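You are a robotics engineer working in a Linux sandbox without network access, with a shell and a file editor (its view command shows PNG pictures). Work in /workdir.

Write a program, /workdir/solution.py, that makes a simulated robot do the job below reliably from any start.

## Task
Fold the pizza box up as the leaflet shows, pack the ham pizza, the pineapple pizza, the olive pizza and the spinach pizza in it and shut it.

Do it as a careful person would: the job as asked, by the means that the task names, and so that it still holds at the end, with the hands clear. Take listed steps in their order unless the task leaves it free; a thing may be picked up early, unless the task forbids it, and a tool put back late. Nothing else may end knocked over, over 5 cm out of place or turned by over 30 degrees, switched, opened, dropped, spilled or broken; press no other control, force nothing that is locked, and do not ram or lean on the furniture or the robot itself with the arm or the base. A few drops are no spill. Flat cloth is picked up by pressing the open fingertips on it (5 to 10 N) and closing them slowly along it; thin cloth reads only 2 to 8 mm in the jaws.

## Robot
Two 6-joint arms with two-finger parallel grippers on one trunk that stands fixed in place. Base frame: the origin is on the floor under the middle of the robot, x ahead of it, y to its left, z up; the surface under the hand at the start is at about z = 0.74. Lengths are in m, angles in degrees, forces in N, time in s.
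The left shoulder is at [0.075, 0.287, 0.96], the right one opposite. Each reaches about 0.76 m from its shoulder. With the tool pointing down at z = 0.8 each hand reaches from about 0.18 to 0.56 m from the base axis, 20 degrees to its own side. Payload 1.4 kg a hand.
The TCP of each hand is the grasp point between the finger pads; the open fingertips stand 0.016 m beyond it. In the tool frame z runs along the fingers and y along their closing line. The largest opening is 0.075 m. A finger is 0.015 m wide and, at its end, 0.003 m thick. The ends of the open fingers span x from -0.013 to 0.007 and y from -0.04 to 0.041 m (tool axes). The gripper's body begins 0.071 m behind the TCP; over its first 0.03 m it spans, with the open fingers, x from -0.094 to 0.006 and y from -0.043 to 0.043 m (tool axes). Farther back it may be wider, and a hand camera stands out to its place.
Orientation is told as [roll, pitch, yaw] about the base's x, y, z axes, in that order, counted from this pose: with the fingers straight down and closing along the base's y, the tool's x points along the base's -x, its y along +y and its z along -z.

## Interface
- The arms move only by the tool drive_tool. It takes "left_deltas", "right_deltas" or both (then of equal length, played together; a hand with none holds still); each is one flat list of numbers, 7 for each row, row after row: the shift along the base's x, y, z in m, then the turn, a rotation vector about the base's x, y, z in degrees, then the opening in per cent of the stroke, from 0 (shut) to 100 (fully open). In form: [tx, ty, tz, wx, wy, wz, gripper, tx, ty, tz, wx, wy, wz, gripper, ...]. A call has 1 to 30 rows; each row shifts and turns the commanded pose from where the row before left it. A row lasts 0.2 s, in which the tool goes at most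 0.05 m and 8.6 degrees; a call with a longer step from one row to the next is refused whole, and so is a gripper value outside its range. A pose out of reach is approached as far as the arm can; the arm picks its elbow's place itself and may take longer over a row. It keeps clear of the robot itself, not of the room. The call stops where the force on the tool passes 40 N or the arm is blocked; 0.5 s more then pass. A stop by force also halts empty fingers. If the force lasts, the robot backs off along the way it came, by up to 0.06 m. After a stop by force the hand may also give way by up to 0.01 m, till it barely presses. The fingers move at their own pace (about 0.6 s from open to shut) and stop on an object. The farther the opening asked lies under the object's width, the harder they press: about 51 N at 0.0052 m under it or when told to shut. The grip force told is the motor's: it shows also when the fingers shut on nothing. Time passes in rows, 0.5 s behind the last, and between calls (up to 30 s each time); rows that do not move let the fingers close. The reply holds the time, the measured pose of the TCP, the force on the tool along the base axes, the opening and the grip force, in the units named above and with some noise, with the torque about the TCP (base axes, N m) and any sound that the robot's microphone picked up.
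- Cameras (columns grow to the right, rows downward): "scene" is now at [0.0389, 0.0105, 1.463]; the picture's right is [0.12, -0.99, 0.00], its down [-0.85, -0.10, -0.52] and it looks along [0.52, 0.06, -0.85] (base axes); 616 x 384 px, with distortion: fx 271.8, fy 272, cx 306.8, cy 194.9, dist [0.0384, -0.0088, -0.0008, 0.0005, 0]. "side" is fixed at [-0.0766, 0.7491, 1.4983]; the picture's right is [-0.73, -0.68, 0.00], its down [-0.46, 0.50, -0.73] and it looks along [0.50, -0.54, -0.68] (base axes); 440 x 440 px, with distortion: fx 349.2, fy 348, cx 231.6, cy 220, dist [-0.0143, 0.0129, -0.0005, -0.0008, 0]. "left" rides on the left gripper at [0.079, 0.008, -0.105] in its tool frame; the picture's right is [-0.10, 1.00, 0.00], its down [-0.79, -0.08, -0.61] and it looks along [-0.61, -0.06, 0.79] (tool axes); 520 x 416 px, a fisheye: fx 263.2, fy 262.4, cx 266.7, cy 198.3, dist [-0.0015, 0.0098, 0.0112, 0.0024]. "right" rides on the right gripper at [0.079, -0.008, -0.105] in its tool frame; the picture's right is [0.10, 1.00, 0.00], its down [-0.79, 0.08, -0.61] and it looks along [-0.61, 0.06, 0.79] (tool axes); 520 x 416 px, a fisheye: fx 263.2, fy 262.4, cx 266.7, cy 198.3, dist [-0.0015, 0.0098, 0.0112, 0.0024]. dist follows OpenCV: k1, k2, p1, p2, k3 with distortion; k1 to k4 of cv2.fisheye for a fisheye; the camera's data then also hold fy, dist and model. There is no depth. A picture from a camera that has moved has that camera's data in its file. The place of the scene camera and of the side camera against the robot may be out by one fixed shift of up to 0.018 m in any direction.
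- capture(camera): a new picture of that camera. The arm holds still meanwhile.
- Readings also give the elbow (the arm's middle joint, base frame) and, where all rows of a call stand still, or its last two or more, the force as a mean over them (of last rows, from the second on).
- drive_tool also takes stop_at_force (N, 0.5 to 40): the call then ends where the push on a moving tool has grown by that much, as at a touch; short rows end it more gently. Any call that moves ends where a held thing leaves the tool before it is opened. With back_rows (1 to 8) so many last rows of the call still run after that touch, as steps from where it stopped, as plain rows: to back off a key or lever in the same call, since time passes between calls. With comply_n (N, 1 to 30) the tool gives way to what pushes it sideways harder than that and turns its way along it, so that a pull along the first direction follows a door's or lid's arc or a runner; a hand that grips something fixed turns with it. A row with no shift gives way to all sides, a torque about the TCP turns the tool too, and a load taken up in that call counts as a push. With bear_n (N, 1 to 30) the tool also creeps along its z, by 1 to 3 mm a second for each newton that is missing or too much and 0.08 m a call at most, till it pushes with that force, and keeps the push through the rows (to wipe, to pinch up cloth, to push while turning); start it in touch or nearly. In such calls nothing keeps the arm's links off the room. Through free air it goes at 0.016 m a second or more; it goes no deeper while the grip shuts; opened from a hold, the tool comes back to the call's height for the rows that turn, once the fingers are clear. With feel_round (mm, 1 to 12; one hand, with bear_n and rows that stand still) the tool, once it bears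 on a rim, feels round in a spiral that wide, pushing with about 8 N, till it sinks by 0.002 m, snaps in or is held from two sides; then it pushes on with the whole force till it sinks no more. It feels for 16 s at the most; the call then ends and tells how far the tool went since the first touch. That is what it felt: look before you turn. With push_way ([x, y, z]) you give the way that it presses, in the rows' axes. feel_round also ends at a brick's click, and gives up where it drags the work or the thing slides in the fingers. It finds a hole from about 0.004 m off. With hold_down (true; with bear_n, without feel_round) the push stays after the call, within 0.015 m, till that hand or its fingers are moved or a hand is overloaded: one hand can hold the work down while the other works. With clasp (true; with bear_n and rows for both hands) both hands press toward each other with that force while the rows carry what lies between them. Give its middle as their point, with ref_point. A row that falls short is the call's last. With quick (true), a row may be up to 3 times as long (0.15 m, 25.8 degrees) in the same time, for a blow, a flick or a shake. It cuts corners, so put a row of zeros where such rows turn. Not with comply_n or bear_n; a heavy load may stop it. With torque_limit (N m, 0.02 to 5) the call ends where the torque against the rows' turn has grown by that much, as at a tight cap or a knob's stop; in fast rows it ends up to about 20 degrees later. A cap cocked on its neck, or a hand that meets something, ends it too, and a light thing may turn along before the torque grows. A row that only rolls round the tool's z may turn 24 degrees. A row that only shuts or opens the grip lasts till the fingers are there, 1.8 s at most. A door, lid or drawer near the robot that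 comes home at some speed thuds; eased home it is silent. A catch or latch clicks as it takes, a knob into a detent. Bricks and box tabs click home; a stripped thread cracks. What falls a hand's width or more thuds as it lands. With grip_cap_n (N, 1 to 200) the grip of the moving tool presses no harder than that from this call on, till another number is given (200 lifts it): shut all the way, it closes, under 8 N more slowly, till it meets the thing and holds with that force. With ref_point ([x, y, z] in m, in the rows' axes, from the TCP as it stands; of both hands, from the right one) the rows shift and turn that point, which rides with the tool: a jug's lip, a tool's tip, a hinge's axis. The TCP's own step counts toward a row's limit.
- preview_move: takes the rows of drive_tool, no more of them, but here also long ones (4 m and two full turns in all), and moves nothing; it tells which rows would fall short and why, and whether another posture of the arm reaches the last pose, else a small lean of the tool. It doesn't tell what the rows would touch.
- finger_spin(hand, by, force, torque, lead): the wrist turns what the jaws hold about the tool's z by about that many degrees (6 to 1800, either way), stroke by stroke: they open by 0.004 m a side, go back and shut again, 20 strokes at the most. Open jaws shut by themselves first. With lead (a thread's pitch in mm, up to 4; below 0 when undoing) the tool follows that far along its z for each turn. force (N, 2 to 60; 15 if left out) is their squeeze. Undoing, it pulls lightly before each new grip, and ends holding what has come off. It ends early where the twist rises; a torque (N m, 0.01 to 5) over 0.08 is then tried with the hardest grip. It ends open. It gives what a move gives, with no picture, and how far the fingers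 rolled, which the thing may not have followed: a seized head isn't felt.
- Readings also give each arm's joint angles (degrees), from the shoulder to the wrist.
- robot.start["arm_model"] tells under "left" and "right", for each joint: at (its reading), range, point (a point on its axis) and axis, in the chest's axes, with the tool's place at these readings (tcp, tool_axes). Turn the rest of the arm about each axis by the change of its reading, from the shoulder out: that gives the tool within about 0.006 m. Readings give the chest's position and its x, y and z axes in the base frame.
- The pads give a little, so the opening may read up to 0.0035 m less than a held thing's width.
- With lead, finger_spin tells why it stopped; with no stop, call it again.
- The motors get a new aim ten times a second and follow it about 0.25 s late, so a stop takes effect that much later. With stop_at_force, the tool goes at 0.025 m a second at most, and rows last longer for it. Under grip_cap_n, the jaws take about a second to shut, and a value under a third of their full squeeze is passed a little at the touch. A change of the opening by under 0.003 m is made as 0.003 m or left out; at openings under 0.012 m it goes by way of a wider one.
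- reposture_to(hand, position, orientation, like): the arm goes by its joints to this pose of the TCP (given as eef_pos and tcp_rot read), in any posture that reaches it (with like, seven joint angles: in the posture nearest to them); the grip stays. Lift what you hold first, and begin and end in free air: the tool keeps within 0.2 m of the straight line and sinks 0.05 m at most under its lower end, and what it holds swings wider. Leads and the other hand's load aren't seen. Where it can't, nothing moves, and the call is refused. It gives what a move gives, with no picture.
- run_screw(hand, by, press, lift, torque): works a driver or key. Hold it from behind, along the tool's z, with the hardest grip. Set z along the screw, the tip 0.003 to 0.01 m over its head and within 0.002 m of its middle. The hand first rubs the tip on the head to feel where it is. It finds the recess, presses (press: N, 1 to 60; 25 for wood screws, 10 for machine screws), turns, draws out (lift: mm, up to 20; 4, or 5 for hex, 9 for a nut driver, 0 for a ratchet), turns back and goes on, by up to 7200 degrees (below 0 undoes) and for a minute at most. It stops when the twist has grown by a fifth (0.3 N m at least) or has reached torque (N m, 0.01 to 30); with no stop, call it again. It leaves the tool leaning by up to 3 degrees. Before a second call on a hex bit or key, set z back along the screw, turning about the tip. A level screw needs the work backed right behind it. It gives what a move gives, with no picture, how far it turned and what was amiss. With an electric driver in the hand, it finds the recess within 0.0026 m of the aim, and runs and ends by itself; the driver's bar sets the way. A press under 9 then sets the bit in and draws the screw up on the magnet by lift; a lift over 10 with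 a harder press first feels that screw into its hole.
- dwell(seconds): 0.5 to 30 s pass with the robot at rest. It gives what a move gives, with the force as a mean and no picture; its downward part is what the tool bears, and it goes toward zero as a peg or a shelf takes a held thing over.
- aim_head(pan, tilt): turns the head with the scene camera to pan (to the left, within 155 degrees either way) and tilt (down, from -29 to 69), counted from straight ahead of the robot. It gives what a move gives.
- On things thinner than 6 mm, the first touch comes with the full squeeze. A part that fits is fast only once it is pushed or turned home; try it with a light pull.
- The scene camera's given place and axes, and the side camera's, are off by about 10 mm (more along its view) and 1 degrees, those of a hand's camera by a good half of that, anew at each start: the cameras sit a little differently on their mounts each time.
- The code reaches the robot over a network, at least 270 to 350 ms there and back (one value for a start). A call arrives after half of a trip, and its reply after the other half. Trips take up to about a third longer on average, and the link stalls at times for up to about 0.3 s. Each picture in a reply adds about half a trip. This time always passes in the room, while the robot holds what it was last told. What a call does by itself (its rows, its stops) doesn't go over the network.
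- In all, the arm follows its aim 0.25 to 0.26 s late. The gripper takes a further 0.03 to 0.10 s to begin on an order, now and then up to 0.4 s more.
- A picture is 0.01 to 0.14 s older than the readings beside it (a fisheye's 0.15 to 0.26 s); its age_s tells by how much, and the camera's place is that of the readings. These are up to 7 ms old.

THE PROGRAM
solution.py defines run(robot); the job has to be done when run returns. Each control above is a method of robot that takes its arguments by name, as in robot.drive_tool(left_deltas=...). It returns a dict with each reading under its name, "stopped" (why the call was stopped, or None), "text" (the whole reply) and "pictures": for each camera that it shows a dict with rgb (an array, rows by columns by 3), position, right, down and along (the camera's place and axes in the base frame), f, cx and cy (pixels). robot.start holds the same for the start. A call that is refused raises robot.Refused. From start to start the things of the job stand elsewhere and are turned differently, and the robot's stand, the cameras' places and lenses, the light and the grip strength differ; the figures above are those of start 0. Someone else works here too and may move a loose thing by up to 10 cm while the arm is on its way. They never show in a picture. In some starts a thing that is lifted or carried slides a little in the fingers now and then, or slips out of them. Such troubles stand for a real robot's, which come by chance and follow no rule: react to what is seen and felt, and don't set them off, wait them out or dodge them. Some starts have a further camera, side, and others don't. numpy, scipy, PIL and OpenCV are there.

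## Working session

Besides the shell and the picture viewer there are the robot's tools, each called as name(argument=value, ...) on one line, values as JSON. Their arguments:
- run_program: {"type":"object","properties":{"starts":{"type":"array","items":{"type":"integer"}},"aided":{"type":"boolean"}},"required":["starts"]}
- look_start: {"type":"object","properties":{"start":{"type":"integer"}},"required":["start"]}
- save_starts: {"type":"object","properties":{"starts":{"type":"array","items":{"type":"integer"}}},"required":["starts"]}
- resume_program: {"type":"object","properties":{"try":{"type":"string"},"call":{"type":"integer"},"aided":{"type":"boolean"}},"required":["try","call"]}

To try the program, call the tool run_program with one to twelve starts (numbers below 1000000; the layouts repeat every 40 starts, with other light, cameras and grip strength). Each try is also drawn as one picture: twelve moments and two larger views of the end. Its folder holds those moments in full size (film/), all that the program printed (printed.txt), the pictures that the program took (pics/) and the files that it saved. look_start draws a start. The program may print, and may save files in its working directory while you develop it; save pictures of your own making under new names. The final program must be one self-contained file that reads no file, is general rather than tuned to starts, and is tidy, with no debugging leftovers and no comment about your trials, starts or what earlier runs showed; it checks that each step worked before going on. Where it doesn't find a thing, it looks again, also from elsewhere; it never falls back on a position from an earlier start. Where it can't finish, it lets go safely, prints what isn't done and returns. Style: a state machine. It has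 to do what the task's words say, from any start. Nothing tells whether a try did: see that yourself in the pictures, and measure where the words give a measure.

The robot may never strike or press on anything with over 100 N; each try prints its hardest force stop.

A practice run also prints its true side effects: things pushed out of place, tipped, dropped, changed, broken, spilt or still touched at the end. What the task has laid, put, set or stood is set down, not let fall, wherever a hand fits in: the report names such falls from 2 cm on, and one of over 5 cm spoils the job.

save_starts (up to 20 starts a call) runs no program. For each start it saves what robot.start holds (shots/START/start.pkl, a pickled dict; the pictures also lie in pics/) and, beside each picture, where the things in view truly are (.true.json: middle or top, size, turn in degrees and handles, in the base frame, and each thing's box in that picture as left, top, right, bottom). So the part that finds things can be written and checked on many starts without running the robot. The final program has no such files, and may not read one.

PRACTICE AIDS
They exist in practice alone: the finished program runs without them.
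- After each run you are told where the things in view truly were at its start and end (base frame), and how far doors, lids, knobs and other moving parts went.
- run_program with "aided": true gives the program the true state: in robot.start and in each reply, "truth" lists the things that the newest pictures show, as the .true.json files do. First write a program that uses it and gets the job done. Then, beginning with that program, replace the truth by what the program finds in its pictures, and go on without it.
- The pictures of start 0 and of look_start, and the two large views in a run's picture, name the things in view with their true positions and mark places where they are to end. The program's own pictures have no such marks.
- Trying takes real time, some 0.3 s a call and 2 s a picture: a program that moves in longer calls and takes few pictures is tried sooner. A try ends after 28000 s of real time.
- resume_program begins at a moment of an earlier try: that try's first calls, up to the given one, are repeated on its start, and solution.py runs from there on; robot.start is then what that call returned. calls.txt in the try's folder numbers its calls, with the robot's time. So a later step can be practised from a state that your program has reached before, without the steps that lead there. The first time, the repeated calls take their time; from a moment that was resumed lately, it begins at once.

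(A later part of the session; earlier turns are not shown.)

```bash
cd /workdir && cat fin/g_worker.py
```

```text
# ---------------------------------------------------------------- acting, looking and planning

ENOUGH, PLENTY, BRINK = 8.0, 20.0, 178.0
PLACINGS = np.array(list(product(range(200, 461, 20), range(0, 321, 20), range(-30, 41, 10))), float)
CAMERA_VIEWS = {
    'left': [((40, 30, 150), ACROSS @ pitch(8)), ((20, 0, 115), yaw(-45)), ((0, 0, 115), lean((0, -1), 30)), ((90, 0, 120), pitch(-10)),
             ((0, -20, 120), yaw(75) @ pitch(-5)), ((0, 0, 115), lean((0, 1), 30)), ((90, 0, 115), pitch(-25) @ ACROSS),
             ((-20, 0, 120), ACROSS @ pitch(-12)), ((0, -50, 130), pitch(-10))],
    'right': [((0, -70, 150), yaw(90) @ pitch(-5)), ((0, -50, 115), yaw(55) @ pitch(-15)), ((10, -50, 115), lean((0, -1), 25) @ pitch(-5)),
              ((-30, -60, 120), lean((0, -1), 25) @ yaw(125)), ((40, -80, 130), yaw(35) @ pitch(-24)), ((30, -30, 120), yaw(80) @ pitch(-25))]}


class Setback(Exception):
    """A step has failed; the hands are to be freed before it is tried again."""


def table_frames(placings):
    return np.c_[placings[:, :2], np.full(len(placings), TABLE)], Rotation.from_rotvec(np.outer(placings[:, 2], UP), degrees=True).as_matrix()


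class Worker:
    """The robot with what it knows of the table."""

    def __init__(self, robot):
        self.robot, self.belief = robot, Belief()
        self.arms = {name: Arm(name, robot.start, self.belief) for name in HANDS}
        self.left, self.right = self.arms.values()
        self.things, self.clicks = {}, 0

    def other(self, arm):
        return self.right if arm is self.left else self.left

    def send(self, arm, rows, cap):
        """One call of drive_tool; gives what stopped it, and how far it fell short."""
        reply = self.robot.drive_tool(**{arm.name + '_deltas': rows.ravel().tolist()}, grip_cap_n=float(cap))
        for each in self.arms.values():
            each.read(reply)
        self.clicks += sum(line.count('click') for line in reply['text'].splitlines() if line.startswith('heard'))
        return reply['stopped'], [1000 * float(short) for short in re.findall(r'short by ([\d.]+) m', reply['text'])]

    def drive(self, arm, aims, cap):
        """A stop slackens both arms, falling short only one; the move goes on if no harm was done."""
        rows, owners = arm.rows(aims)
        for first in range(0, len(rows), 30):
            stop, short = self.send(arm, rows[first:first + 30], cap)
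            for each in self.arms.values() if stop else [arm] * bool(short):
                each.sent = each.measured
            if stop and ('held thing' not in stop or cap == PIZZA_GRIP):
                raise Setback(stop)
            if max(short, default=0) > 8:
                raise Setback(f'the {arm.name} hand falls short')
            if stop:
                self.hold_on(self.other(arm))
                row = min(first + int(re.search(r'row (\d+)', stop)[1]), len(rows))
                return self.drive(arm, aims[owners[row - 1]:], cap)
            if short and len(rows) > first + 30:
                return self.drive(arm, aims[owners[first + 30]:], cap)

    def do(self, arm, poses, frame=None):
        """Go straight from pose to pose."""
        frame = frame or self.belief.frame()
        for cap, group in groupby(poses, lambda pose: pose.cap):
            self.drive(arm, [aim for pose in group for aim in arm.toward(pose.within(frame))], cap)

    def bear(self, arm, pose):
        """A move against the work; where it is stopped, it is made again with less force."""
        for share in (1, 0.8, 0.6):
            try:
                return self.do(arm, [pose.but(push=share * pose.push)])
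            except Setback:
                arm.want, arm.trim = arm.want.but(push=np.zeros(3)), np.zeros(6)
                self.hold_on(self.other(arm))
        raise Setback(f'the {arm.name} hand meets something hard')

    def hold_on(self, arm):
        if arm.want.push.any():
            self.drive(arm, [arm.last_aim], arm.want.cap)

    def lag(self, arm):
        """How far a hand is from where it should be, in the box frame."""
        return (arm.place() - arm.want.place) @ self.belief.frame()[1]

    def travel(self, arm, pose, frame=None):
        """Go through the air to a pose."""
        helper = self.other(arm)
        body = block(helper.chain.forward(helper.joints)[:2], (-94, -45, -215), (104, 45, -60))
        solids = [*self.things.values(), body, block(ON_TABLE, (-999, -999, -999), (999, 999, 0)), *self.box_solids() * bool(self.things)]
        self.drive(arm, arm.route(pose.within(frame or self.belief.frame()), solids), pose.cap)

    def perform(self, arm, poses, frame=None):
        """Travel to the first pose, take out the arm's lag at the second, and go on through the others."""
        self.travel(arm, poses[0], frame)
        self.do(arm, [poses[1].but(hold=max(poses[1].hold, 0.4))], frame)
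        arm.correct()
        self.do(arm, poses[2:], frame)

    def let_go(self, arm):
        """Stop pushing and draw the hand back along its fingers."""
        self.do(arm, [arm.want.free(0), arm.want.free(95 * arm.want.turn[:, 2])], IN_ROOM)

    def park(self, arm):
        rest = Pose(vec(240, 460 * arm.side, 240), gap=OPEN)
        if np.linalg.norm(arm.place() - rest.within(ON_TABLE).place) > 50:
            self.travel(arm, rest.but(hold=0.2), ON_TABLE)
            arm.realign()

    def picture(self, arm=None, view=None, frame=None):
        """A picture from a hand at rest or from the head, with its camera put where it is believed to be."""
        name = arm.name if arm else 'scene'
        if view:
            self.travel(arm, view.but(hold=0.2), frame)
        if arm:
            self.drive(arm, [arm.last_aim], arm.want.cap)
        picture = Picture(name, self.robot.capture(camera=name)['pictures'][name], arm)
        self.belief.place(picture)
        if arm:
            picture.shade_fingers(picture.project(picture.tips))
        return picture

    def study(self, pictures, panel=None, angles=(), moved=4):
        """Fit the box to pictures, trying each of the angles for one panel; tells whether they bear a fit out."""
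        self.belief.loosen(FOLDS, np.where(np.abs(self.belief.state[FOLDS]) > 8, 1.5, 0.3))
        for doubt in (moved, 22):
            self.belief.loosen(BOX, (doubt, doubt, doubt / 3))
            fit = self.belief.interpret(pictures, panel, angles)
            if min(fit.share(), fit.share(panel or 'floor')) > 0.7:
                self.belief.state, self.belief.spread = fit.state, fit.spread
                return fit
        return None

    def look(self, arm, views, panel=None, angles=ANY_ANGLE, moved=4):
        """Find the box anew and measure a panel's angle, from other places if the first don't show it."""
        for shift, angles in ((0, angles), (vec(20, -15 * arm.side, 35), ANY_ANGLE)):
            pictures = [self.picture(arm, view.moved(shift)) for view in views]
            if self.study(pictures, panel, angles, moved):
                for picture in pictures:
                    self.belief.place(picture)
                return pictures
        raise Setback(f'the {panel or "box"} is not where it should be')

    def calibrate(self, arm):
        """Learn the arm's offsets and its camera's mount from views of the box."""
        views = [Pose(vec(*place), turn, OPEN) for place, turn in CAMERA_VIEWS[arm.name]]
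        rooms = [min(self.room({arm.name: [view]})[0], 25) for view in views]
        pictures = [self.picture(arm, views[k]) for k in sorted(np.argsort(np.negative(rooms), kind='stable')[:len(views) * 2 // 3])]
        self.belief.sight_fingertips(pictures)
        if sum(self.study([picture], moved=0) is None for picture in pictures) > 1:
            raise Setback(f'the {arm.name} camera does not show the box')

    def box_solids(self, panels=NAMES):
        turns, shifts, _, _ = BLANK.pose(np.zeros(3), np.eye(3), self.belief.state[FOLDS])
        shapes = [BLANK.outlines[k] @ turns[k].T + shifts[k] for k in map(NAMES.index, panels)]
        return [block(self.belief.frame(), corners.min(0) - 99 * UP, corners.max(0)) for corners in shapes]

    def room(self, needs, placings=None, solids=()):
        """The room that the arms have for their poses, with the box where it is or at other placings."""
        frames = table_frames(self.belief.state[None, BOX] if placings is None else placings)
        rooms = [self.arms[hand].room_for(poses, frames, [*self.things.values(), *solids]) for hand, poses in needs.items()]
        return np.min([*rooms, frames[0][:, 0] - BRINK], 0)

    def box_room(self, placings):
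        turns, shifts, _, _ = BLANK.pose(np.zeros(3), np.eye(3), self.belief.state[FOLDS])
        points = turned(turns[BLANK.panel], BLANK.points[:, 3]) + shifts[BLANK.panel]
        origins, axes = table_frames(placings)
        return clearance(origins[:, None] + points @ np.swapaxes(axes, 1, 2), self.things.values())

    def best_placing(self, ways, later):
        """Where to take the box for the most room now and at the next steps: the room, the placing and the grip for it."""
        here = self.belief.state[BOX]
        free = np.min([self.box_room(here + share * (PLACINGS - here)) + slack for share, slack in ((0.25, 14), (0.5, 10), (0.75, 5), (1, 0))], 0)
        chosen = free >= min(np.percentile(free, 98), 0)
        placings, free = PLACINGS[chosen], free[chosen]
        grips, lid = handles(self.belief), self.box_solids(('lid', 'left wing', 'flap')) * bool(self.belief['back wall'] > 10)
        holds = [np.minimum(self.room({'left': [grip]}, placings), self.room({'left': [grip]}, solids=lid)) + 6 for grip in grips]
        now, *then = (np.max([self.room(way.needs(), placings) for way in step], 0) for step in (ways, *later))
        room = np.min([now, free + 6, np.max(holds, 0)], 0)
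        scores = np.minimum(room, PLENTY) + 2 * np.minimum(room - ENOUGH, 0) - np.abs(placings - here) @ (0.01, 0.01, 0.06)
        k = np.argmax(scores + sum(0.6 * np.clip(each, 0, 14) for each in then))
        return room[k], placings[k], grips[np.argmax(np.minimum(holds, PLENTY)[:, k])]

    def arrange(self, ways, later=()):
        """The way to do a step that leaves the arms room; the box is moved first where none does."""
        room = max(self.room(way.needs())[0] for way in ways)
        if room < ENOUGH and self.belief['left side'] > 60:
            better, placing, grip = self.best_placing(ways, later)
            if better > room + 4:
                self.carry(placing, grip)
        return max(ways, key=lambda way: min(self.room(way.needs())[0], PLENTY))

    def carry(self, placing, grip):
        """Slide the box to another place."""
        view = grip.free(vec(0, -30, 85), gap=OPEN)
        self.park(self.right)
        self.look(self.left, [view])
        self.perform(self.left, [grip.free(55 * UP, gap=40), grip.free(0, gap=40), grip])
        self.do(self.left, [grip.but(hold=0.4), grip.free(0, gap=26), grip.free(65 * UP, gap=26)], table_frame(*placing))
        self.belief.reset(BOX, placing, 0)
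        self.look(self.left, [view], moved=10)
```

```bash
cd /workdir && cat fin/e_motion.py; cat fin/b_box.py
```

```text
# ---------------------------------------------------------------- poses and the room for them

FULL_GRIP, PIZZA_GRIP = 200, 4.5
MOST_TWIST, MOST_SLUMP = 21.0, 8.0  # an arm whose tool or shoulder stays much farther off its command counts as blocked
TIP, PADS, PALM_EDGE = (-1, 16), (-1, 12), (-90, -71)
IN_ROOM, ON_TABLE = (np.zeros(3), np.eye(3)), table_frame(0, 0, 0)

# Slices through the hand and its camera: z, least and greatest x, half width, share of the opening added to it.
SLICES = [(16, -6, 5, 3, 0.5), (-2, -20, 6, 8, 0.5), (-20, -36, 6, 16, 0.5), (-38, -50, 6, 22, 0.5), (-55, -66, 6, 27, 0.5),
          (-72, -94, 6, 27, 0.5), (-72, -94, 6, 43, 0), (-101, -94, 6, 45, 0), (-135, -76, -12, 30, 0),
          (-175, -76, -12, 30, 0), (-215, -76, -12, 30, 0), (-96, 68, 104, 20, 0), (-125, 60, 104, 20, 0)]
HAND = np.array([(x, side * half, z) for z, *ends, half, _ in SLICES for x in ends for side in (-1, 1)], float)
JAWS = np.array([(0, side * share, 0) for *_, share in SLICES for _ in range(2) for side in (-1, 1)])


@dataclass
class Pose:
    """Where a spot of the hand is to be, how the tool is turned from straight down, and what it does there."""
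    place: np.ndarray
    turn: np.ndarray = field(default_factory=lambda: np.eye(3))
    gap: float = 0.0
    finger: float = 0.0  # the spot lies on the finger at -1 or 1, or between them
    push: np.ndarray = field(default_factory=lambda: np.zeros(3))
    spot: tuple = TIP
    speed: float = 150.0
    grip: float = None  # the opening that the jaws are told, where the gap is what they should meet
    cap: float = FULL_GRIP
    hold: float = 0.0  # seconds

    @property
    def tool(self):
        return self.turn @ DOWN

    @property
    def point(self):
        return vec(self.spot[0], self.finger * self.gap / 2, self.spot[1])

    @property
    def opening(self):
        return self.gap if self.grip is None else self.grip

    def but(self, **changes):
        return replace(self, **changes)

    def moved(self, shift, **changes):
        return self.but(place=self.place + shift, **changes)

    def free(self, shift, **changes):
        """The same pose, shifted, with nothing pressed or held."""
        return self.moved(shift, **{'push': np.zeros(3), 'speed': 150.0, 'grip': None, 'cap': FULL_GRIP, 'hold': 0.0, **changes})

    def within(self, frame):
        origin, axes = frame
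        return self.but(place=origin + axes @ self.place, turn=axes @ self.turn, push=axes @ self.push)


def block(frame, low, high):
    """A solid, as the normals and offsets of its faces."""
    origin, axes = frame
    normals = np.r_[axes.T, -axes.T]
    return normals, np.r_[high, np.negative(low)] + normals @ origin


def disc(foot):
    """A pizza as a solid."""
    normals = np.array([(cos(bearing), sin(bearing), 0) for bearing in range(0, 360, 30)] + [UP])
    return normals, normals @ foot + np.where(normals[:, 2], PIZZA_TOP, PIZZA_RADIUS)


def clearance(points, solids):
    """How far the nearest of some points is from the nearest solid."""
    return np.min([(points @ normals.T - offsets).max(-1).min(-1) for normals, offsets in solids], 0)


STAND = [block(ON_TABLE, (-999, -999, -999), (160, 999, 108)), *(block(ON_TABLE, (-999, y - 75, 0), (150, y + 75, 310)) for y in (-287, 287))]


class Arm:
    """Turns wanted poses into rows, allowing for the joints' offsets, friction and give."""

    def __init__(self, name, start, belief):
        self.name, self.belief, self.side = name, belief, 1 if name == 'left' else -1
        self.chain = Chain(start['arm_model'][name], np.array(start['chest position']))
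        self.limits = self.chain.limits + [(1, 1, 21, 1, 1, 1), (-1,) * 6]
        self.read(start)
        self.sent = self.measured
        self.relax()

    def read(self, reply):
        tool = Rotation.from_euler('xyz', reply[self.name + '_tcp_rot'], degrees=True).as_matrix() @ DOWN
        self.measured = 1000 * np.array(reply[self.name + '_eef_pos']), tool
        self.read_joints = self.chain.inverse(*self.measured, np.array(reply[self.name + '_joint angles'])[JOINTS])[0]
        self.width, self.moment = 1000 * reply[self.name + '_width'], 1000 * np.array(reply[self.name + '_moment'])

    def relax(self):
        """Take the pose that the arm is in as the wanted one."""
        self.wanted, (self.lead, self.trim, self.given) = self.read_joints, np.zeros((3, 6))
        place, tool, _ = self.chain.forward(self.joints, Pose(UP).point)
        self.want, self.last_aim = Pose(place, tool @ DOWN, self.width), (*self.sent, self.width)

    @property
    def offset(self):
        return self.belief.state[OFFSET[self.name]]

    @property
    def joints(self):
        return self.read_joints + self.offset

    def place(self, **changes):
        """Where the wanted pose's spot is."""
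        return self.chain.forward(self.joints, self.want.but(gap=self.width, **changes).point)[0]

    def solve(self, places, tools, points, guess=None):
        """The joint readings for poses, within the joints' ranges, and by how much they miss."""
        joints, miss = self.chain.inverse(places, tools, guess if guess is None else guess + self.offset, points, self.limits + self.offset)
        return joints - self.offset, miss

    def give(self, readings, points, pushes):
        """How much farther the joints have to be sent to exert a force, and what share of the most that is."""
        rates = self.chain.forward(readings + self.offset, points)[2]
        give = turned(np.swapaxes(rates[..., :3, :], -1, -2), pushes) / STIFFNESS
        strain = np.maximum(np.linalg.norm(turned(rates[..., 3:, :], give), axis=-1) / MOST_TWIST, np.abs(give[..., 1]) / MOST_SLUMP)
        return give / np.maximum(strain, 1)[..., None], strain

    def room(self, readings, gaps, solids, give=0):
        """The least of the hand's distances from the solids and the stand, and of the joints' from their stops."""
        hand = HAND + np.asarray(gaps)[..., None, None] * JAWS
        (place, tool, _), (aim, aim_tool, _) = self.chain.forward(readings + self.offset), self.chain.forward(readings + give)
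        stops = np.min([bound for joints in (readings, readings + give) for bound in (joints - self.limits[0], self.limits[1] - joints)], (0, -1))
        return np.min([clearance(place[..., None, :] + hand @ np.swapaxes(tool, -1, -2), solids),
                       clearance(aim[..., None, :] + hand @ np.swapaxes(aim_tool, -1, -2), STAND),
                       3 * stops, 140 - np.linalg.norm(aim - self.chain.forward(readings)[0], axis=-1)], 0)

    def room_for(self, poses, frames, solids):
        """The room that the tightest of some poses leaves, in each of many frames."""
        origins, axes = (part[:, None] for part in frames)
        places, tools, points, pushes, gaps = (np.array([getattr(pose, name) for pose in poses]) for name in ('place', 'tool', 'point', 'push', 'gap'))
        readings, miss = self.solve(origins + turned(axes, places), axes @ tools, points)
        give, strain = self.give(readings, points, turned(axes, pushes))
        return (np.minimum(self.room(readings, gaps, solids, give), 44 - 32 * strain) - miss).min(1)

    def aim(self, readings, gap, give=0):
        """Each joint is led by its friction the way that it moves or, at rest, the way that it presses."""
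        readings = readings + self.trim
        self.lead = np.clip(self.lead + (readings - self.wanted) / 0.15 + give - self.given, -1, 1)
        self.wanted, self.given = readings, give
        self.last_aim = *self.chain.forward(np.clip(readings + SAG + FRICTION * self.lead + give, *self.limits))[:2], gap
        return self.last_aim

    def toward(self, goal):
        """Aims, one for each row, that take the wanted pose straight to a goal; a grip comes first, in a row that waits for it."""
        old, self.want = self.want, goal
        aims = [] if goal.grip in (None, old.grip) else [(*self.last_aim[:2], goal.grip)]
        if old.cap < FULL_GRIP <= goal.cap:
            old = old.but(gap=self.width)
        twist = turn_of(goal.turn @ old.turn.T)
        count = 1 + int(max(np.linalg.norm(goal.place - old.place) / (0.2 * goal.speed), np.linalg.norm(twist) / (4 if goal.push.any() else 7),
                            np.linalg.norm(goal.push - old.push) / 5, abs(goal.gap - old.gap) / 20))
        for share in np.arange(1, count + 1) / count:
            place, point, push, gap = ((1 - share) * getattr(old, name) + share * getattr(goal, name) for name in ('place', 'point', 'push', 'gap'))
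            readings = self.solve(place, rotation(share * twist) @ old.tool, point, self.wanted)[0]
            aims.append(self.aim(readings, goal.but(gap=gap).opening, self.give(readings, point, push)[0]))
        return aims + aims[-1:] * round(goal.hold / 0.2)

    def route(self, goal, solids):
        """Aims that take the hand over or round the solids to a goal, by the joints."""
        home, best = vec(300, 170 * self.side), None
        heights, pulls = np.array([(height, pull) for height in (0, 110, 150, 200, 250) for pull in (0, 0.6)]).T
        stations = [np.tile(self.wanted, (len(heights), 1))]
        for pose, share in ((self.want, 0), (self.want, 1), (goal, 1), (goal, 0)):
            places = np.c_[pose.place[:2] + share * pulls[:, None] * (home - pose.place[:2]), np.maximum(pose.place[2], TABLE + heights)]
            stations.append(self.solve(places, np.tile(pose.tool, (len(places), 1, 1)), pose.point)[0])
        stations.append(np.tile(self.solve(goal.place, goal.tool, goal.point)[0], (len(heights), 1)))
        for way in np.swapaxes(stations, 0, 1):
            places, _, _ = self.chain.forward(way)
            times = np.maximum(np.linalg.norm(np.diff(places, axis=0), axis=1) / (0.28 * goal.speed), np.abs(np.diff(way, axis=0)).max(1) / 7)
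            path = np.concatenate([np.linspace(a, b, int(time + 1.9))[1:] for a, b, time in zip(way, way[1:], times)] + [way[-1:]])
            cost = len(path) + np.sum(np.maximum(30 - self.room(path, np.full(len(path), goal.gap), solids), 0) ** 2) / 40
            if best is None or cost < best[0]:
                best = cost, path
        self.want, self.trim = goal, np.zeros(6)
        aims = [self.aim(readings, goal.opening) for readings in best[1]]
        return aims + aims[-1:] * round(goal.hold / 0.2)

    def correct(self, limit=1.5):
        """Send the joints on by what they lag behind, up to some degrees in all."""
        wanted = self.solve(self.want.place, self.want.tool, self.want.point, self.wanted)[0]
        self.trim = np.clip(self.trim + wanted - self.read_joints, -limit, limit)

    def realign(self):
        """In free air the arm follows its commands, so a wide gap means that count of them has been lost."""
        expected = self.chain.forward(self.read_joints + SAG + FRICTION * self.lead)[:2]
        if np.linalg.norm(expected[0] - self.sent[0]) > 14:
            self.sent = expected

    def rows(self, aims):
        """Rows for drive_tool, and the aim that each of them serves."""
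        rows, owners = [], []
        for k, (place, tool, gap) in enumerate(aims):
            shift, twist = place - self.sent[0], turn_of(tool @ self.sent[1].T)
            count = 1 + int(max(np.linalg.norm(shift) / 49, np.linalg.norm(twist) / 8.5))
            rows += [[*shift / count / 1000, *twist / count, np.clip(100 * gap / OPEN, 0, 100)]] * count
            owners += [k] * count
            self.sent = place, tool
        return np.array(rows), owners


# ---------------------------------------------------------------- the box

CARD = 3.0


def both_sides(name, parent, outline):
    mirrored = [(u, -v) for u, v in outline]
    return {'left ' + name: (parent.format('left'), outline), 'right ' + name: (parent.format('right'), mirrored)}


# Each panel of the blank: the panel that it hangs on, and its outline, beginning with its hinge.
PANELS = {
    'floor': (None, [(-89, -94), (-89, 94), (89, 94), (89, -94)]),
    **both_sides('side', 'floor', [(-86, 94), (86, 94), (86, 142), (-86, 142)]),
    **both_sides('front ear', '{} side', [(-86, 140), (-86, 97), (-146, 97), (-146, 131), (-126, 140)]),
    **both_sides('back ear', '{} side', [(86, 140), (86, 97), (141, 97), (141, 131), (121, 140)]),
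    'front wall': ('floor', [(-89, -95), (-89, 95), (-137, 95), (-137, -95)]),
    'wall top': ('front wall', [(-137, -91.5), (-137, 91.5), (-144.5, 91.5), (-144.5, -91.5)]),
    'inner wall': ('wall top', [(-144.5, -91), (-144.5, 91), (-191, 88), (-191, -88)]),
    'back wall': ('floor', [(89, -94.5), (89, 94.5), (137, 94.5), (137, -94.5)]),
    'lid': ('back wall', [(137, -90.5), (137, 90.5), (305, 90.5), (305, -90.5)]),
    **both_sides('wing', 'lid', [(297, 90.5), (143, 90.5), (152, 107), (168, 120), (186, 130), (283, 130)]),
    'flap': ('lid', [(305, -86.5), (305, 86.5), (345.5, 74), (345.5, -74)]),
}
NAMES = list(PANELS)
SLOTS = [((-82.7, 35), (-82.7, 68)), ((-82.7, -35), (-82.7, -68))]
CUT, INSIDE, OUTSIDE, SLOT = range(4)


class Blank:
    """The panels as a hinged body, with the edges, creases and slots that pictures show of it."""

    def __init__(self):
        self.outlines = [np.array([(u, v, 0) for u, v in outline], float) for _, outline in PANELS.values()]
        self.parents = [NAMES.index(parent) if parent else 0 for parent, _ in PANELS.values()]
        self.outward = []
        for corners in self.outlines:
            normals = unit(np.cross(np.roll(corners, -1, 0) - corners, UP))
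            self.outward.append(normals * np.sign(normals[0] @ (corners[0] - corners.mean(0))))
        self.carries = np.eye(len(NAMES), dtype=bool)
        for k in range(1, len(NAMES)):
            self.carries[k] |= self.carries[self.parents[k]]
        marks = [(0, SLOT, vec(*a, 0), vec(*b, 0), vec(1, 0, 0)) for a, b in SLOTS]
        for k, corners in enumerate(self.outlines[1:], 1):
            creases = (OUTSIDE,) if NAMES[k] == 'wall top' else (INSIDE, OUTSIDE)
            for i, (a, b) in enumerate(zip(corners, np.roll(corners, -1, 0))):
                pieces = round(np.linalg.norm(b - a) / 28)
                kinds = creases if i == 0 else () if self.bears_hinge(k, (a + b) / 2) else (CUT,)
                cuts = np.linspace(a, b, pieces + 1)
                marks += [(k, kind, *ends, self.outward[k][i]) for kind in kinds for ends in zip(cuts, cuts[1:])]
        self.panel, self.kind, starts, ends, self.across = map(np.array, zip(*marks))
        self.points = np.linspace(0.92 * starts + 0.08 * ends, 0.08 * starts + 0.92 * ends, 8, axis=1)

    def bears_hinge(self, k, point):
        return any(abs((point - self.outlines[j][0]) @ self.outward[j][0]) < 0.5
                   for j in range(1, len(NAMES)) if self.parents[j] == k)

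    def pose(self, origin, axes, folds):
        """Turn and shift that take each panel from the blank to its place, and the hinges' points and axes."""
        turns, shifts, pivots, hinges = [axes], [origin + UP * CARD / 2], [], []
        for k in range(1, len(NAMES)):
            turn, shift = turns[self.parents[k]], shifts[self.parents[k]]
            hinge = np.cross(UP, self.outward[k][0])
            pivots.append(turn @ self.outlines[k][0] + shift)
            hinges.append(turn @ hinge)
            turns.append(turn @ rotation(hinge * folds[k - 1]))
            shifts.append(pivots[-1] - turns[-1] @ self.outlines[k][0])
        return np.array(turns), np.array(shifts), np.array(pivots), np.array(hinges)

    def crossings(self, turns, shifts, eye, points):
        """For each panel, the share of the way from the eye to each point at which it is met, or infinity."""
        shares = []
        for turn, shift, corners, normals in zip(turns, shifts, self.outlines, self.outward):
            start, way = (eye - shift) @ turn, (points - eye) @ turn
            share = -start[2] / (way[..., 2] + 1e-9)
            inside = ((start + share[..., None] * way) @ normals.T < (corners * normals).sum(1) + 0.5).all(-1)
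            shares.append(np.where(inside & (share > 0), share, np.inf))
        return np.array(shares)

    def marks(self, turns, shifts, eye):
        """Points along each mark, the way across it, whether the eye sees them, and how the mark looks."""
        turn, above = turns[self.panel], turns[np.array(self.parents)[self.panel], :, 2]
        points = np.einsum('mij,mkj->mki', turn, self.points) + shifts[self.panel, None]
        face, across, to_eye = turn[:, :, 2], np.einsum('mij,mj->mi', turn, self.across), eye - points.mean(1)
        bend = (face * above).sum(1)
        corner = (face + above) / np.maximum(1 + bend, 0.6)[:, None]
        near_face = face * (np.sign((face * to_eye).sum(1)) * ((across * to_eye).sum(1) < 0))[:, None]
        kind = self.kind[:, None]
        points += CARD / 2 * np.select([kind == CUT, kind == INSIDE, kind == OUTSIDE], [near_face, corner, -corner], 0.5 * face)[:, None]
        shares = self.crossings(turns, shifts, eye, points)
        own = np.nonzero(self.kind == CUT)[0]
        shares[self.panel[own], own] = np.inf
        seen = shares.min(0) > 0.998
        seen[(self.kind == OUTSIDE) & (bend > 0.8) & (face[:, 2] > 0.5)] = False
        alone = np.isinf(self.crossings(turns, shifts, eye, points.mean(1) + 6 * across).min(0))
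        on_wood = (self.kind == CUT) & alone & (np.abs(face[:, 2]) > 0.7)
        faint = (self.kind == INSIDE) & (bend > 0.9)
        return points, across, seen, on_wood, faint


BLANK = Blank()
```

```bash
cd /workdir && cat fin/c_vision.py; cat fin/d_scene.py
```

```text
# ---------------------------------------------------------------- pictures

PLATFORM = (165.0, 880.0)
FINGERTIPS = np.array([(6, -39.5, 16), (6, 39.5, 16)], float)
FINGER_SHADE = np.array([(-0.06, -0.03), (0.04, -0.05), (0.6, 0.6), (0.79, 0.75), (0.79, 2), (-0.6, 2), (-0.6, 0.92), (-0.06, 0.92)])


class Picture:
    """One picture with its lens, its light and its hue, which tells card from wood."""

    def __init__(self, name, data, arm=None):
        self.name, self.rgb = name, np.asarray(data['rgb'])
        self.fisheye, self.lens = data['model'] == 'fisheye', np.array(data['dist'], float)
        self.matrix = np.array([(data['f'], 0, data['cx']), (0, data['fy'], data['cy']), (0, 0, 1)], float)
        self.eye = 1000 * np.array(data['position'])
        self.axes = Rotation.from_matrix(np.array([data['right'], data['down'], data['along']]).T).as_matrix()
        self.arm, self.joints = arm, arm and arm.read_joints
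        tcp, tool = arm.chain.forward(self.joints)[:2] if arm else (np.zeros(3), np.eye(3))
        self.mount = (self.eye - tcp) @ tool, tool.T @ self.axes
        self.colour = np.log(cv2.GaussianBlur(self.rgb.astype(np.float32), (0, 0), 0.7) + 4)
        self.light, self.hue = self.colour.mean(2), self.colour @ np.float32([1, -1.35, 0.35])
        self.warmth = self.colour[..., 0] - self.colour[..., 2]
        self.clear = np.ones(self.light.shape, np.float32)

    def project(self, points):
        x, y, z = np.moveaxis((points - self.eye) @ self.axes, -1, 0)
        k = self.lens
        if self.fisheye:
            off = np.hypot(x, y) + 1e-9
            angle = np.minimum(np.arctan2(off, z), 1.6)
            scale = angle * np.polyval([*k[3::-1], 1], angle ** 2) / off
            flat = np.stack([x * scale, y * scale], -1)
        else:
            a, b = x / np.maximum(z, 1), y / np.maximum(z, 1)
            square = np.minimum(a * a + b * b, 3)
            scale = np.polyval([k[4], k[1], k[0], 1], square) + 2 * k[2] * b + 2 * k[3] * a
            flat = np.stack([a * scale + k[3] * square, b * scale + k[2] * square], -1)
        return flat * self.matrix.diagonal()[:2] + self.matrix[:2, 2]

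    def rates(self, points):
        """How far points move in the picture for each mm along x, y and z."""
        return np.swapaxes(self.project(points[:, None] + np.eye(3)) - self.project(points)[:, None], 1, 2)

    @staticmethod
    def sample(layer, pixels):
        flat = pixels.reshape(len(pixels), -1, 2).astype(np.float32)
        return cv2.remap(layer, flat, None, cv2.INTER_LINEAR).reshape(pixels.shape[:-1] + layer.shape[2:])

    def shade_fingers(self, tips):
        along = tips[1] - tips[0]
        down = vec(-along[1], along[0])
        self.clear[:] = 1
        for tip, outward in zip(tips, (-along, along)):
            cv2.fillPoly(self.clear, [np.int32(tip + FINGER_SHADE @ [outward, down])], 0)

    def lines(self, pixels, normals, weights, scale, on_wood, faint, reach):
        """Offsets and strengths of the four best lines that run beside each mark."""
        steps = np.arange(-reach - 5, reach + 5.1, 0.5)
        grid = pixels[:, :, None] + steps[:, None] * normals[:, None, None]
        weights = weights[:, :, None] / weights.sum(1)[:, None, None]
        light, hue, clear = ((self.sample(layer, grid) * weights).sum(1) for layer in (self.light, self.hue, self.clear))

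        def slope(profile, width, order):
            return gaussian_filter1d(profile, 2 * width, order=order) * (2 * width) ** order

        sharp = np.maximum(np.abs(slope(light, 1, 1)) / 0.07, slope(light, 1.2, 2) / 0.04)
        soft = np.where(scale[:, None] > 0.8, slope(light, 2.2, 2), slope(light, 1.3, 2)) / 0.011
        wood = np.maximum(slope(hue, 1.5, 1), 0) / 0.01 + 0.6 * np.minimum(sharp, 1)
        response = np.select([faint[:, None], on_wood[:, None]], [soft, wood], sharp)
        usable = cv2.erode(np.uint8(clear > 0.99), np.ones((1, 11), np.uint8))[:, 10:-10] > 0
        before, here, after = response[:, 9:-11], response[:, 10:-10], response[:, 11:-9]
        peaks = np.where(usable & (here > before) & (here >= after), np.maximum(here, 0), 0)
        places = steps[10:-10] + 0.25 * (before - after) / np.minimum(before - 2 * here + after, -1e-6)
        strength = peaks ** 3 / (1 + peaks ** 3) / (1 + faint[:, None] * (peaks / 5.5) ** 6)
        best = np.argsort(-strength)[:, :4]
        return np.take_along_axis(places, best, 1), np.take_along_axis(strength, best, 1), strength.sum(1) / (2 * reach)


def fingertip(pictures, guess):
    """The top of the finger near a pixel, or None: it is what stays dark while the scene behind it changes."""
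    corner = np.int32(guess) - 32
    patch = np.mean(np.sort([picture.rgb[corner[1]:corner[1] + 64, corner[0]:corner[0] + 64, 0] for picture in pictures], 0)[-3:], 0)
    patch = cv2.resize(cv2.GaussianBlur(patch, (0, 0), 0.7), None, fx=4, fy=4, interpolation=cv2.INTER_CUBIC)
    dark, bright = np.percentile(patch, [2, 40])
    disc = cv2.getStructuringElement(cv2.MORPH_ELLIPSE, (13, 13))
    labels = cv2.connectedComponents(cv2.morphologyEx(np.uint8(patch < (dark + bright) / 2), cv2.MORPH_OPEN, disc))[1]
    rows, columns = np.nonzero(labels == np.bincount(labels[-1], minlength=2)[1:].argmax() + 1)
    if dark > 0.7 * bright or len(rows) == 0 or np.ptp(columns[rows < rows[0] + 12]) > 40:
        return None
    return corner + vec(columns[rows < rows[0] + 12].mean() + 0.5, rows[0]) / 4 - 0.5


def match(rows, offsets, strengths, noise, weights, mean, spread):
    """Beam search for the choice of lines that agrees best with one state; gives its score, mean and spread."""
    scores, means, spreads = np.zeros(1), mean[None], spread[None]
    for i in np.argsort(-strengths[:, 0] * weights):
        gain = spreads @ rows[i]
        variance = gain @ rows[i] + noise[i] ** 2
        misses = offsets[i] - (means @ rows[i])[:, None]
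        odds = strengths[i] * np.exp(-0.5 * misses ** 2 / variance[:, None]) / np.sqrt(2 * np.pi * variance[:, None])
        gains = np.log(np.c_[odds + 1e-9, np.full(len(odds), 0.4)])
        settled = variance < 3 * noise[i] ** 2
        gains[settled[:, None] & (gains < gains.max(1, keepdims=True))] = -np.inf
        totals = (scores[:, None] + weights[i] * gains).ravel()
        keep = np.argsort(-totals)[:60]
        keep = keep[totals[keep] > totals[keep[0]] - 12]
        old, line = np.divmod(keep, gains.shape[1])
        share = (line < odds.shape[1]) / variance[old]
        scores = totals[keep]
        means = means[old] + gain[old] * (share * misses[old, np.minimum(line, odds.shape[1] - 1)])[:, None]
        spreads = spreads[old] - share[:, None, None] * gain[old, :, None] * gain[old, None, :]
    return scores[0], means[0], spreads[0]


# ---------------------------------------------------------------- what is known

BOX, FOLDS, SHAKE = np.arange(3), np.arange(3, 17), np.arange(17, 23)
MOUNT = {'scene': np.arange(23, 29), 'left': np.arange(29, 35), 'right': np.arange(35, 41)}
OFFSET = {'left': np.arange(41, 47), 'right': np.arange(47, 53)}
ANY_ANGLE = range(-18, 105, 8)
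DOUBT = vec(30, 30, 5, *[1] * 14, 1.5, 1.5, 1.5, 0.4, 0.4, 0.4, 15, 15, 18, 1.2, 1.2, 1.2,
            *[5, 5, 7, 0.7, 0.7, 0.7] * 2, *[1, 1.5, 2, 2.5, 2, 2] * 2)


def fold_of(panel):
    return FOLDS[NAMES.index(panel) - 1]


@dataclass
class Fit:
    score: float
    state: np.ndarray
    spread: np.ndarray
    found: np.ndarray
    sought: np.ndarray

    def tally(self, panel):
        """The marks found and sought on a panel and on those that hang on it."""
        carried = BLANK.carries[:, NAMES.index(panel)]
        return self.found[carried].sum(), self.sought[carried].sum()

    def share(self, panel='floor'):
        found, sought = self.tally(panel)
        return found / max(sought, 2.0)

    def merit(self, panel):
        found, sought = self.tally(panel)
        return self.score - 3 * (sought - found) + 30 * self.share(panel)


class Belief:
    """Kalman filter over the box's place and folds, the cameras' mounts and the offsets of the joints."""

    def __init__(self):
        self.state, self.spread = np.zeros(len(DOUBT)), np.diag(DOUBT ** 2)

    def __getitem__(self, panel):
        return self.state[fold_of(panel)]

    def frame(self, state=None):
        return table_frame(*(self.state if state is None else state)[BOX])

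    def reset(self, entries, values, doubt):
        self.state[entries] = values
        self.spread[entries], self.spread[:, entries] = 0, 0
        self.spread[entries, entries] = np.square(doubt)

    def expect(self, panel, angle, doubt):
        self.reset([fold_of(panel)], angle, doubt)

    def loosen(self, entries, doubt):
        self.spread[entries, entries] += np.square(doubt)

    def place(self, picture, state=None):
        """Put the camera where the state has it; gives, for each entry, the turn and shift of the view."""
        state = self.state if state is None else state
        turns, shifts = np.zeros((len(state), 3)), np.zeros((len(state), 3))
        mount, tcp, tool = MOUNT[picture.name], np.zeros(3), np.eye(3)
        if picture.arm:
            offset = OFFSET[picture.name]
            tcp, tool, rates = picture.arm.chain.forward(picture.joints + state[offset])
            tcp, tool = tcp + state[SHAKE[:3]], rotation(state[SHAKE[3:]]) @ tool
            turns[offset], turns[SHAKE[3:]] = rates[3:].T * DEGREE, np.eye(3) * DEGREE
            shifts[offset], shifts[SHAKE[:3]] = rates[:3].T, np.eye(3)
            shifts -= np.cross(turns, tcp)
        picture.eye = tcp + tool @ (picture.mount[0] + state[mount[:3]])
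        picture.axes = tool @ rotation(state[mount[3:]]) @ picture.mount[1]
        turns[mount[3:]] = tool.T * DEGREE
        shifts[mount] = np.r_[tool.T, -np.cross(turns[mount[3:]], picture.eye)]
        picture.tips = tcp + FINGERTIPS @ tool.T
        return -turns, -shifts

    def correct(self, rows, misses, noise):
        gain = np.linalg.solve(rows @ self.spread @ rows.T + noise ** 2 * np.eye(len(rows)), rows @ self.spread).T
        self.state = self.state + gain @ misses
        self.spread = self.spread - gain @ rows @ self.spread

    def sight_fingertips(self, pictures):
        """Learn how a hand's camera sits from where its pictures show the open fingertips."""
        picture, mount = pictures[0], MOUNT[pictures[0].name]
        self.place(picture)
        guesses = picture.project(picture.tips)
        seen = [fingertip(pictures, guess) for guess in guesses]
        if any(tip is None for tip in seen) or np.linalg.norm(np.diff(seen - guesses, axis=0)) > 30:
            return False
        turns, shifts = self.place(picture)
        rows = np.zeros((2, 2, len(self.state)))
        for row, tip, rates in zip(rows, picture.tips, picture.rates(picture.tips)):
            row[:, mount] = rates @ (shifts[mount] + np.cross(turns[mount], tip)).T
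        self.correct(rows.reshape(4, -1), np.ravel(seen - guesses), 0.7)
        return True

    def measure(self, picture, state, reach):
        """The marks that a state puts in view: how they move with the state, and the lines beside them."""
        turns, shifts = self.place(picture, state)
        origin, axes = self.frame(state)
        panel_turns, panel_shifts, pivots, hinges = BLANK.pose(origin, axes, state[FOLDS])
        turns[BOX[2]], turns[FOLDS] = UP * DEGREE, hinges * DEGREE
        shifts[BOX], shifts[FOLDS] = [(1, 0, 0), (0, 1, 0), np.cross(origin, UP) * DEGREE], np.cross(pivots, hinges) * DEGREE
        points, across, seen, on_wood, faint = BLANK.marks(panel_turns, panel_shifts, picture.eye)
        if picture.arm:
            picture.shade_fingers(picture.project(picture.tips))
        pixels = picture.project(points)
        rise = (PLATFORM[1] - points[..., 2]) / (picture.eye[2] - points[..., 2])
        seen &= (picture.sample(picture.clear, pixels) > 0.99) & (points[..., 0] + np.clip(rise, 0, 1) * (picture.eye[0] - points[..., 0]) > PLATFORM[0])
        along = pixels[:, -1] - pixels[:, 0]
        length = np.linalg.norm(along, axis=1) * seen.mean(1)
        use = (seen.sum(1) >= 4) & (length > 4)
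        if use.sum() < 6:
            return None
        points, pixels, seen, length, along, panel = points[use], pixels[use], seen[use], length[use], unit(along[use]), BLANK.panel[use]
        middles = (points * seen[..., None]).sum(1) / seen.sum(1)[:, None]
        normals = along[:, ::-1] * (1, -1)
        pulls = np.einsum('mi,mij->mj', normals, picture.rates(middles))
        outward = np.where((pulls * across[use]).sum(1) < 0, -1, 1)[:, None]
        normals, pulls = normals * outward, pulls * outward
        rows = pulls @ shifts.T + np.cross(middles, pulls) @ turns.T
        rows[:, FOLDS] *= BLANK.carries[panel, 1:]
        scale = np.linalg.norm(pulls, axis=1)
        offsets, strengths, clutter = picture.lines(pixels, normals, seen, scale, on_wood[use], faint[use], reach)
        apart = picture.project(middles) - picture.project(middles)[:, None]
        twins = (np.abs((apart * normals[:, None]).sum(2)) < 3) & (np.abs((apart * along[:, None]).sum(2)) < 0.6 * length[:, None]) & (np.abs(along @ along.T) > 0.9)
        weights = np.minimum(length / 14, 1) / np.maximum(twins.sum(1), 1)
        return panel, rows, offsets, strengths, np.hypot(0.5, 0.8 * scale), weights, clutter

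    def fit(self, picture):
        """Take up the state that explains a picture best; gives the score and the marks found and sought."""
        state, reach = self.state, 8
        marks = self.measure(picture, state, reach)
        if marks:
            reach = int(np.clip(2.2 * np.sqrt(np.percentile(((marks[1] @ self.spread) * marks[1]).sum(1), 90)), 8, 36))
        for reach in ([reach] if reach < 12 else [reach, 8]) + [8]:
            marks = self.measure(picture, state, reach)
            if not marks:
                return 0.0, np.zeros(len(NAMES)), np.zeros(len(NAMES))
            panel, rows, offsets, strengths, noise, weights, clutter = marks
            odds = strengths / (0.3 * clutter[:, None] + 0.04)
            score, change, spread = match(rows, offsets, odds, noise, weights, self.state - state, self.spread)
            state = state + change
        self.state, self.spread = state, (spread + spread.T) / 2
        self.reset(SHAKE, 0, DOUBT[SHAKE])
        hits = (strengths * (np.abs(offsets - (rows @ change)[:, None]) < 2 * noise[:, None])).max(1)
        return score, *(np.bincount(panel, each, len(NAMES)) for each in (weights * np.minimum(hits / 0.3, 1), weights))

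    def explain(self, pictures, guesses):
        """What would follow from pictures if some panels stood near certain angles."""
        trial = deepcopy(self)
        for panel, angle in guesses.items():
            trial.loosen(FOLDS[BLANK.carries[1:, NAMES.index(panel)]], 5)
            trial.expect(panel, angle, 5)
        score, found, sought = map(sum, zip(*map(trial.fit, pictures)))
        return Fit(score, trial.state, trial.spread, found, sought)

    def interpret(self, pictures, panel, angles):
        """The best fit among some angles for a panel; another panel that is not seen in its place is sought too."""
        def best(panel, angles, known):
            return max((self.explain(pictures, {**known, panel: angle}) for angle in angles), key=lambda fit: fit.merit(panel))

        fit = best(panel, angles, {}) if panel else self.explain(pictures, {})
        excess = {name: np.dot(fit.tally(name), (-2, 1)) for name in NAMES[1:]}
        stray = max(excess, key=excess.get)
        if stray != panel and excess[stray] > 2.5 and fit.share() > 0.5:
            other = best(stray, ANY_ANGLE, {panel: fit.state[fold_of(panel)]} if panel else {})
            if other.share(stray) > 0.8 and other.share() > fit.share():
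                return other
        return fit


# ---------------------------------------------------------------- things on the table

BOARD, BOARD_TOP = 190.0, 10.0
PIZZA_RADIUS, PIZZA_TOP, SAUCE_RADIUS, SAUCE_TOP = 26.0, 18.0, 20.5, 13.0
LEAFLET = (193.0, 420.0, 265.0)
LEAFLET_SLOPE = 0.55


class Plan:
    """A layer of a picture seen from straight above, on a level plane."""

    def __init__(self, picture, layer, low, high, height, cell):
        self.low, self.cell = np.array(low, float), cell
        xs, ys = (np.arange(a, b, cell) for a, b in zip(low, high))
        pixels = picture.project(np.stack(np.meshgrid(xs, ys, TABLE + height, indexing='ij'), -1)[:, :, 0])
        self.values = np.where(picture.sample(picture.clear, pixels) > 0.99, picture.sample(layer, pixels), np.nan)

    def beside(self, offset):
        """The plan's values at that offset from each cell."""
        shift = np.float32([(1, 0, offset[1] / self.cell), (0, 1, offset[0] / self.cell)])
        return cv2.warpAffine(self.values, shift, self.values.shape[::-1], None, cv2.WARP_INVERSE_MAP | cv2.INTER_LINEAR, 0, np.nan)

    def peak(self, scores):
        """The place of the highest score, and that score."""
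        cell = np.unravel_index(scores.argmax(), scores.shape)
        near = np.argwhere(scores > scores[cell] - 0.03)
        near = near[np.abs(near - cell).max(1) < 4]
        return self.low + self.cell * near.mean(0), scores[cell]

    def outline(self, edges, contrast, headings):
        """Where an outline lies whose inside is higher by the contrast: x, y, heading and a score up to 1."""
        best = vec(0, 0, 0), -1.0
        for heading in headings:
            turn, scores = yaw(heading), 0
            for point, inward in edges:
                step = self.beside(turn @ (point + 7 * inward)) - self.beside(turn @ (point - 7 * inward))
                scores = scores + np.nan_to_num(np.clip(step / contrast, -1, 1))
            place, score = self.peak(scores / len(edges))
            if score > best[1]:
                best = vec(*place, heading), score
        return best


def edges_along(*corners):
    """Points along a line of corners that runs counter-clockwise, each with the way inward."""
    edges = []
    for a, b in zip(corners, corners[1:]):
        a, b = vec(*a, 0), vec(*b, 0)
        count = max(round(np.linalg.norm(b - a) / 24), 1)
        edges += [(a + (b - a) * (k + 0.5) / count, unit(np.cross(UP, b - a))) for k in range(count)]
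    return edges


def find_box(picture, belief):
    """Where the silhouette of the box, as it is folded now, stands out from the wood."""
    origin, axes = belief.frame()
    mask = np.zeros((500, 500), np.uint8)
    for outline, turn, shift in zip(BLANK.outlines, *BLANK.pose(origin, axes, belief.state[FOLDS])[:2]):
        rays = outline @ turn.T + shift - picture.eye
        shadow = (picture.eye - rays * (picture.eye[2] - TABLE - CARD) / rays[:, 2:] - origin) @ axes
        cv2.fillConvexPoly(mask, np.int32(shadow[:, :2] / 2 + 200.5), 1)
    mask = cv2.morphologyEx(mask, cv2.MORPH_CLOSE, np.ones((5, 5), np.uint8))
    contour = max(cv2.findContours(mask, cv2.RETR_EXTERNAL, cv2.CHAIN_APPROX_SIMPLE)[0], key=len)
    corners = 2.0 * (cv2.approxPolyDP(contour, 2.5, True)[::-1, 0] - 200)
    plan = Plan(picture, -picture.hue, (50, -350), (950, 650), CARD, 5)
    return plan.outline(edges_along(*corners, corners[0]), 0.04, range(-60, 61, 3))


def find_board(picture):
    plan = Plan(picture, picture.hue, (100, -550), (800, 300), BOARD_TOP, 4)
    return plan.outline(edges_along(*BOARD / 2 * vec((-1, -1), (1, -1), (1, 1), (-1, 1), (-1, -1))), 0.08, range(-45, 45, 3))


def find_leaflet(picture):
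    """The leaflet is told by the right front corner of its white foot."""
    plan = Plan(picture, -picture.warmth, (250, 50), (950, 800), 2, 5)
    return plan.outline(edges_along((0, 220), (0, 0), (LEAFLET[0] - 20, 0)), 0.35, range(-30, 41, 3))


def find_pizzas(picture, low, high, base):
    """Pizzas that lie at a height, told by their dark rings of sauce: places and scores, the best first."""
    green, warmth = (Plan(picture, layer, low, high, base + SAUCE_TOP, 1.5) for layer in (picture.colour[..., 1], picture.warmth))
    scores, bearings = 0, range(0, 360, 12)
    for bearing in bearings:
        way = vec(cos(bearing), sin(bearing))
        ring = (green.beside(way * (SAUCE_RADIUS + 3.5)) + green.beside(way * (SAUCE_RADIUS - 4.5))) / 2 - green.beside(way * SAUCE_RADIUS)
        scores = scores + np.nan_to_num(np.clip(ring / 0.2, -0.5, 1) * (warmth.beside(way * SAUCE_RADIUS) > 0.7)) / len(bearings)
    found = []
    for _ in range(6):
        place, score = green.peak(scores)
        found.append((place, score))
        cv2.circle(scores, np.int32((place - low) / green.cell)[::-1], int(1.6 * PIZZA_RADIUS / green.cell), -1, -1)
    return found
```

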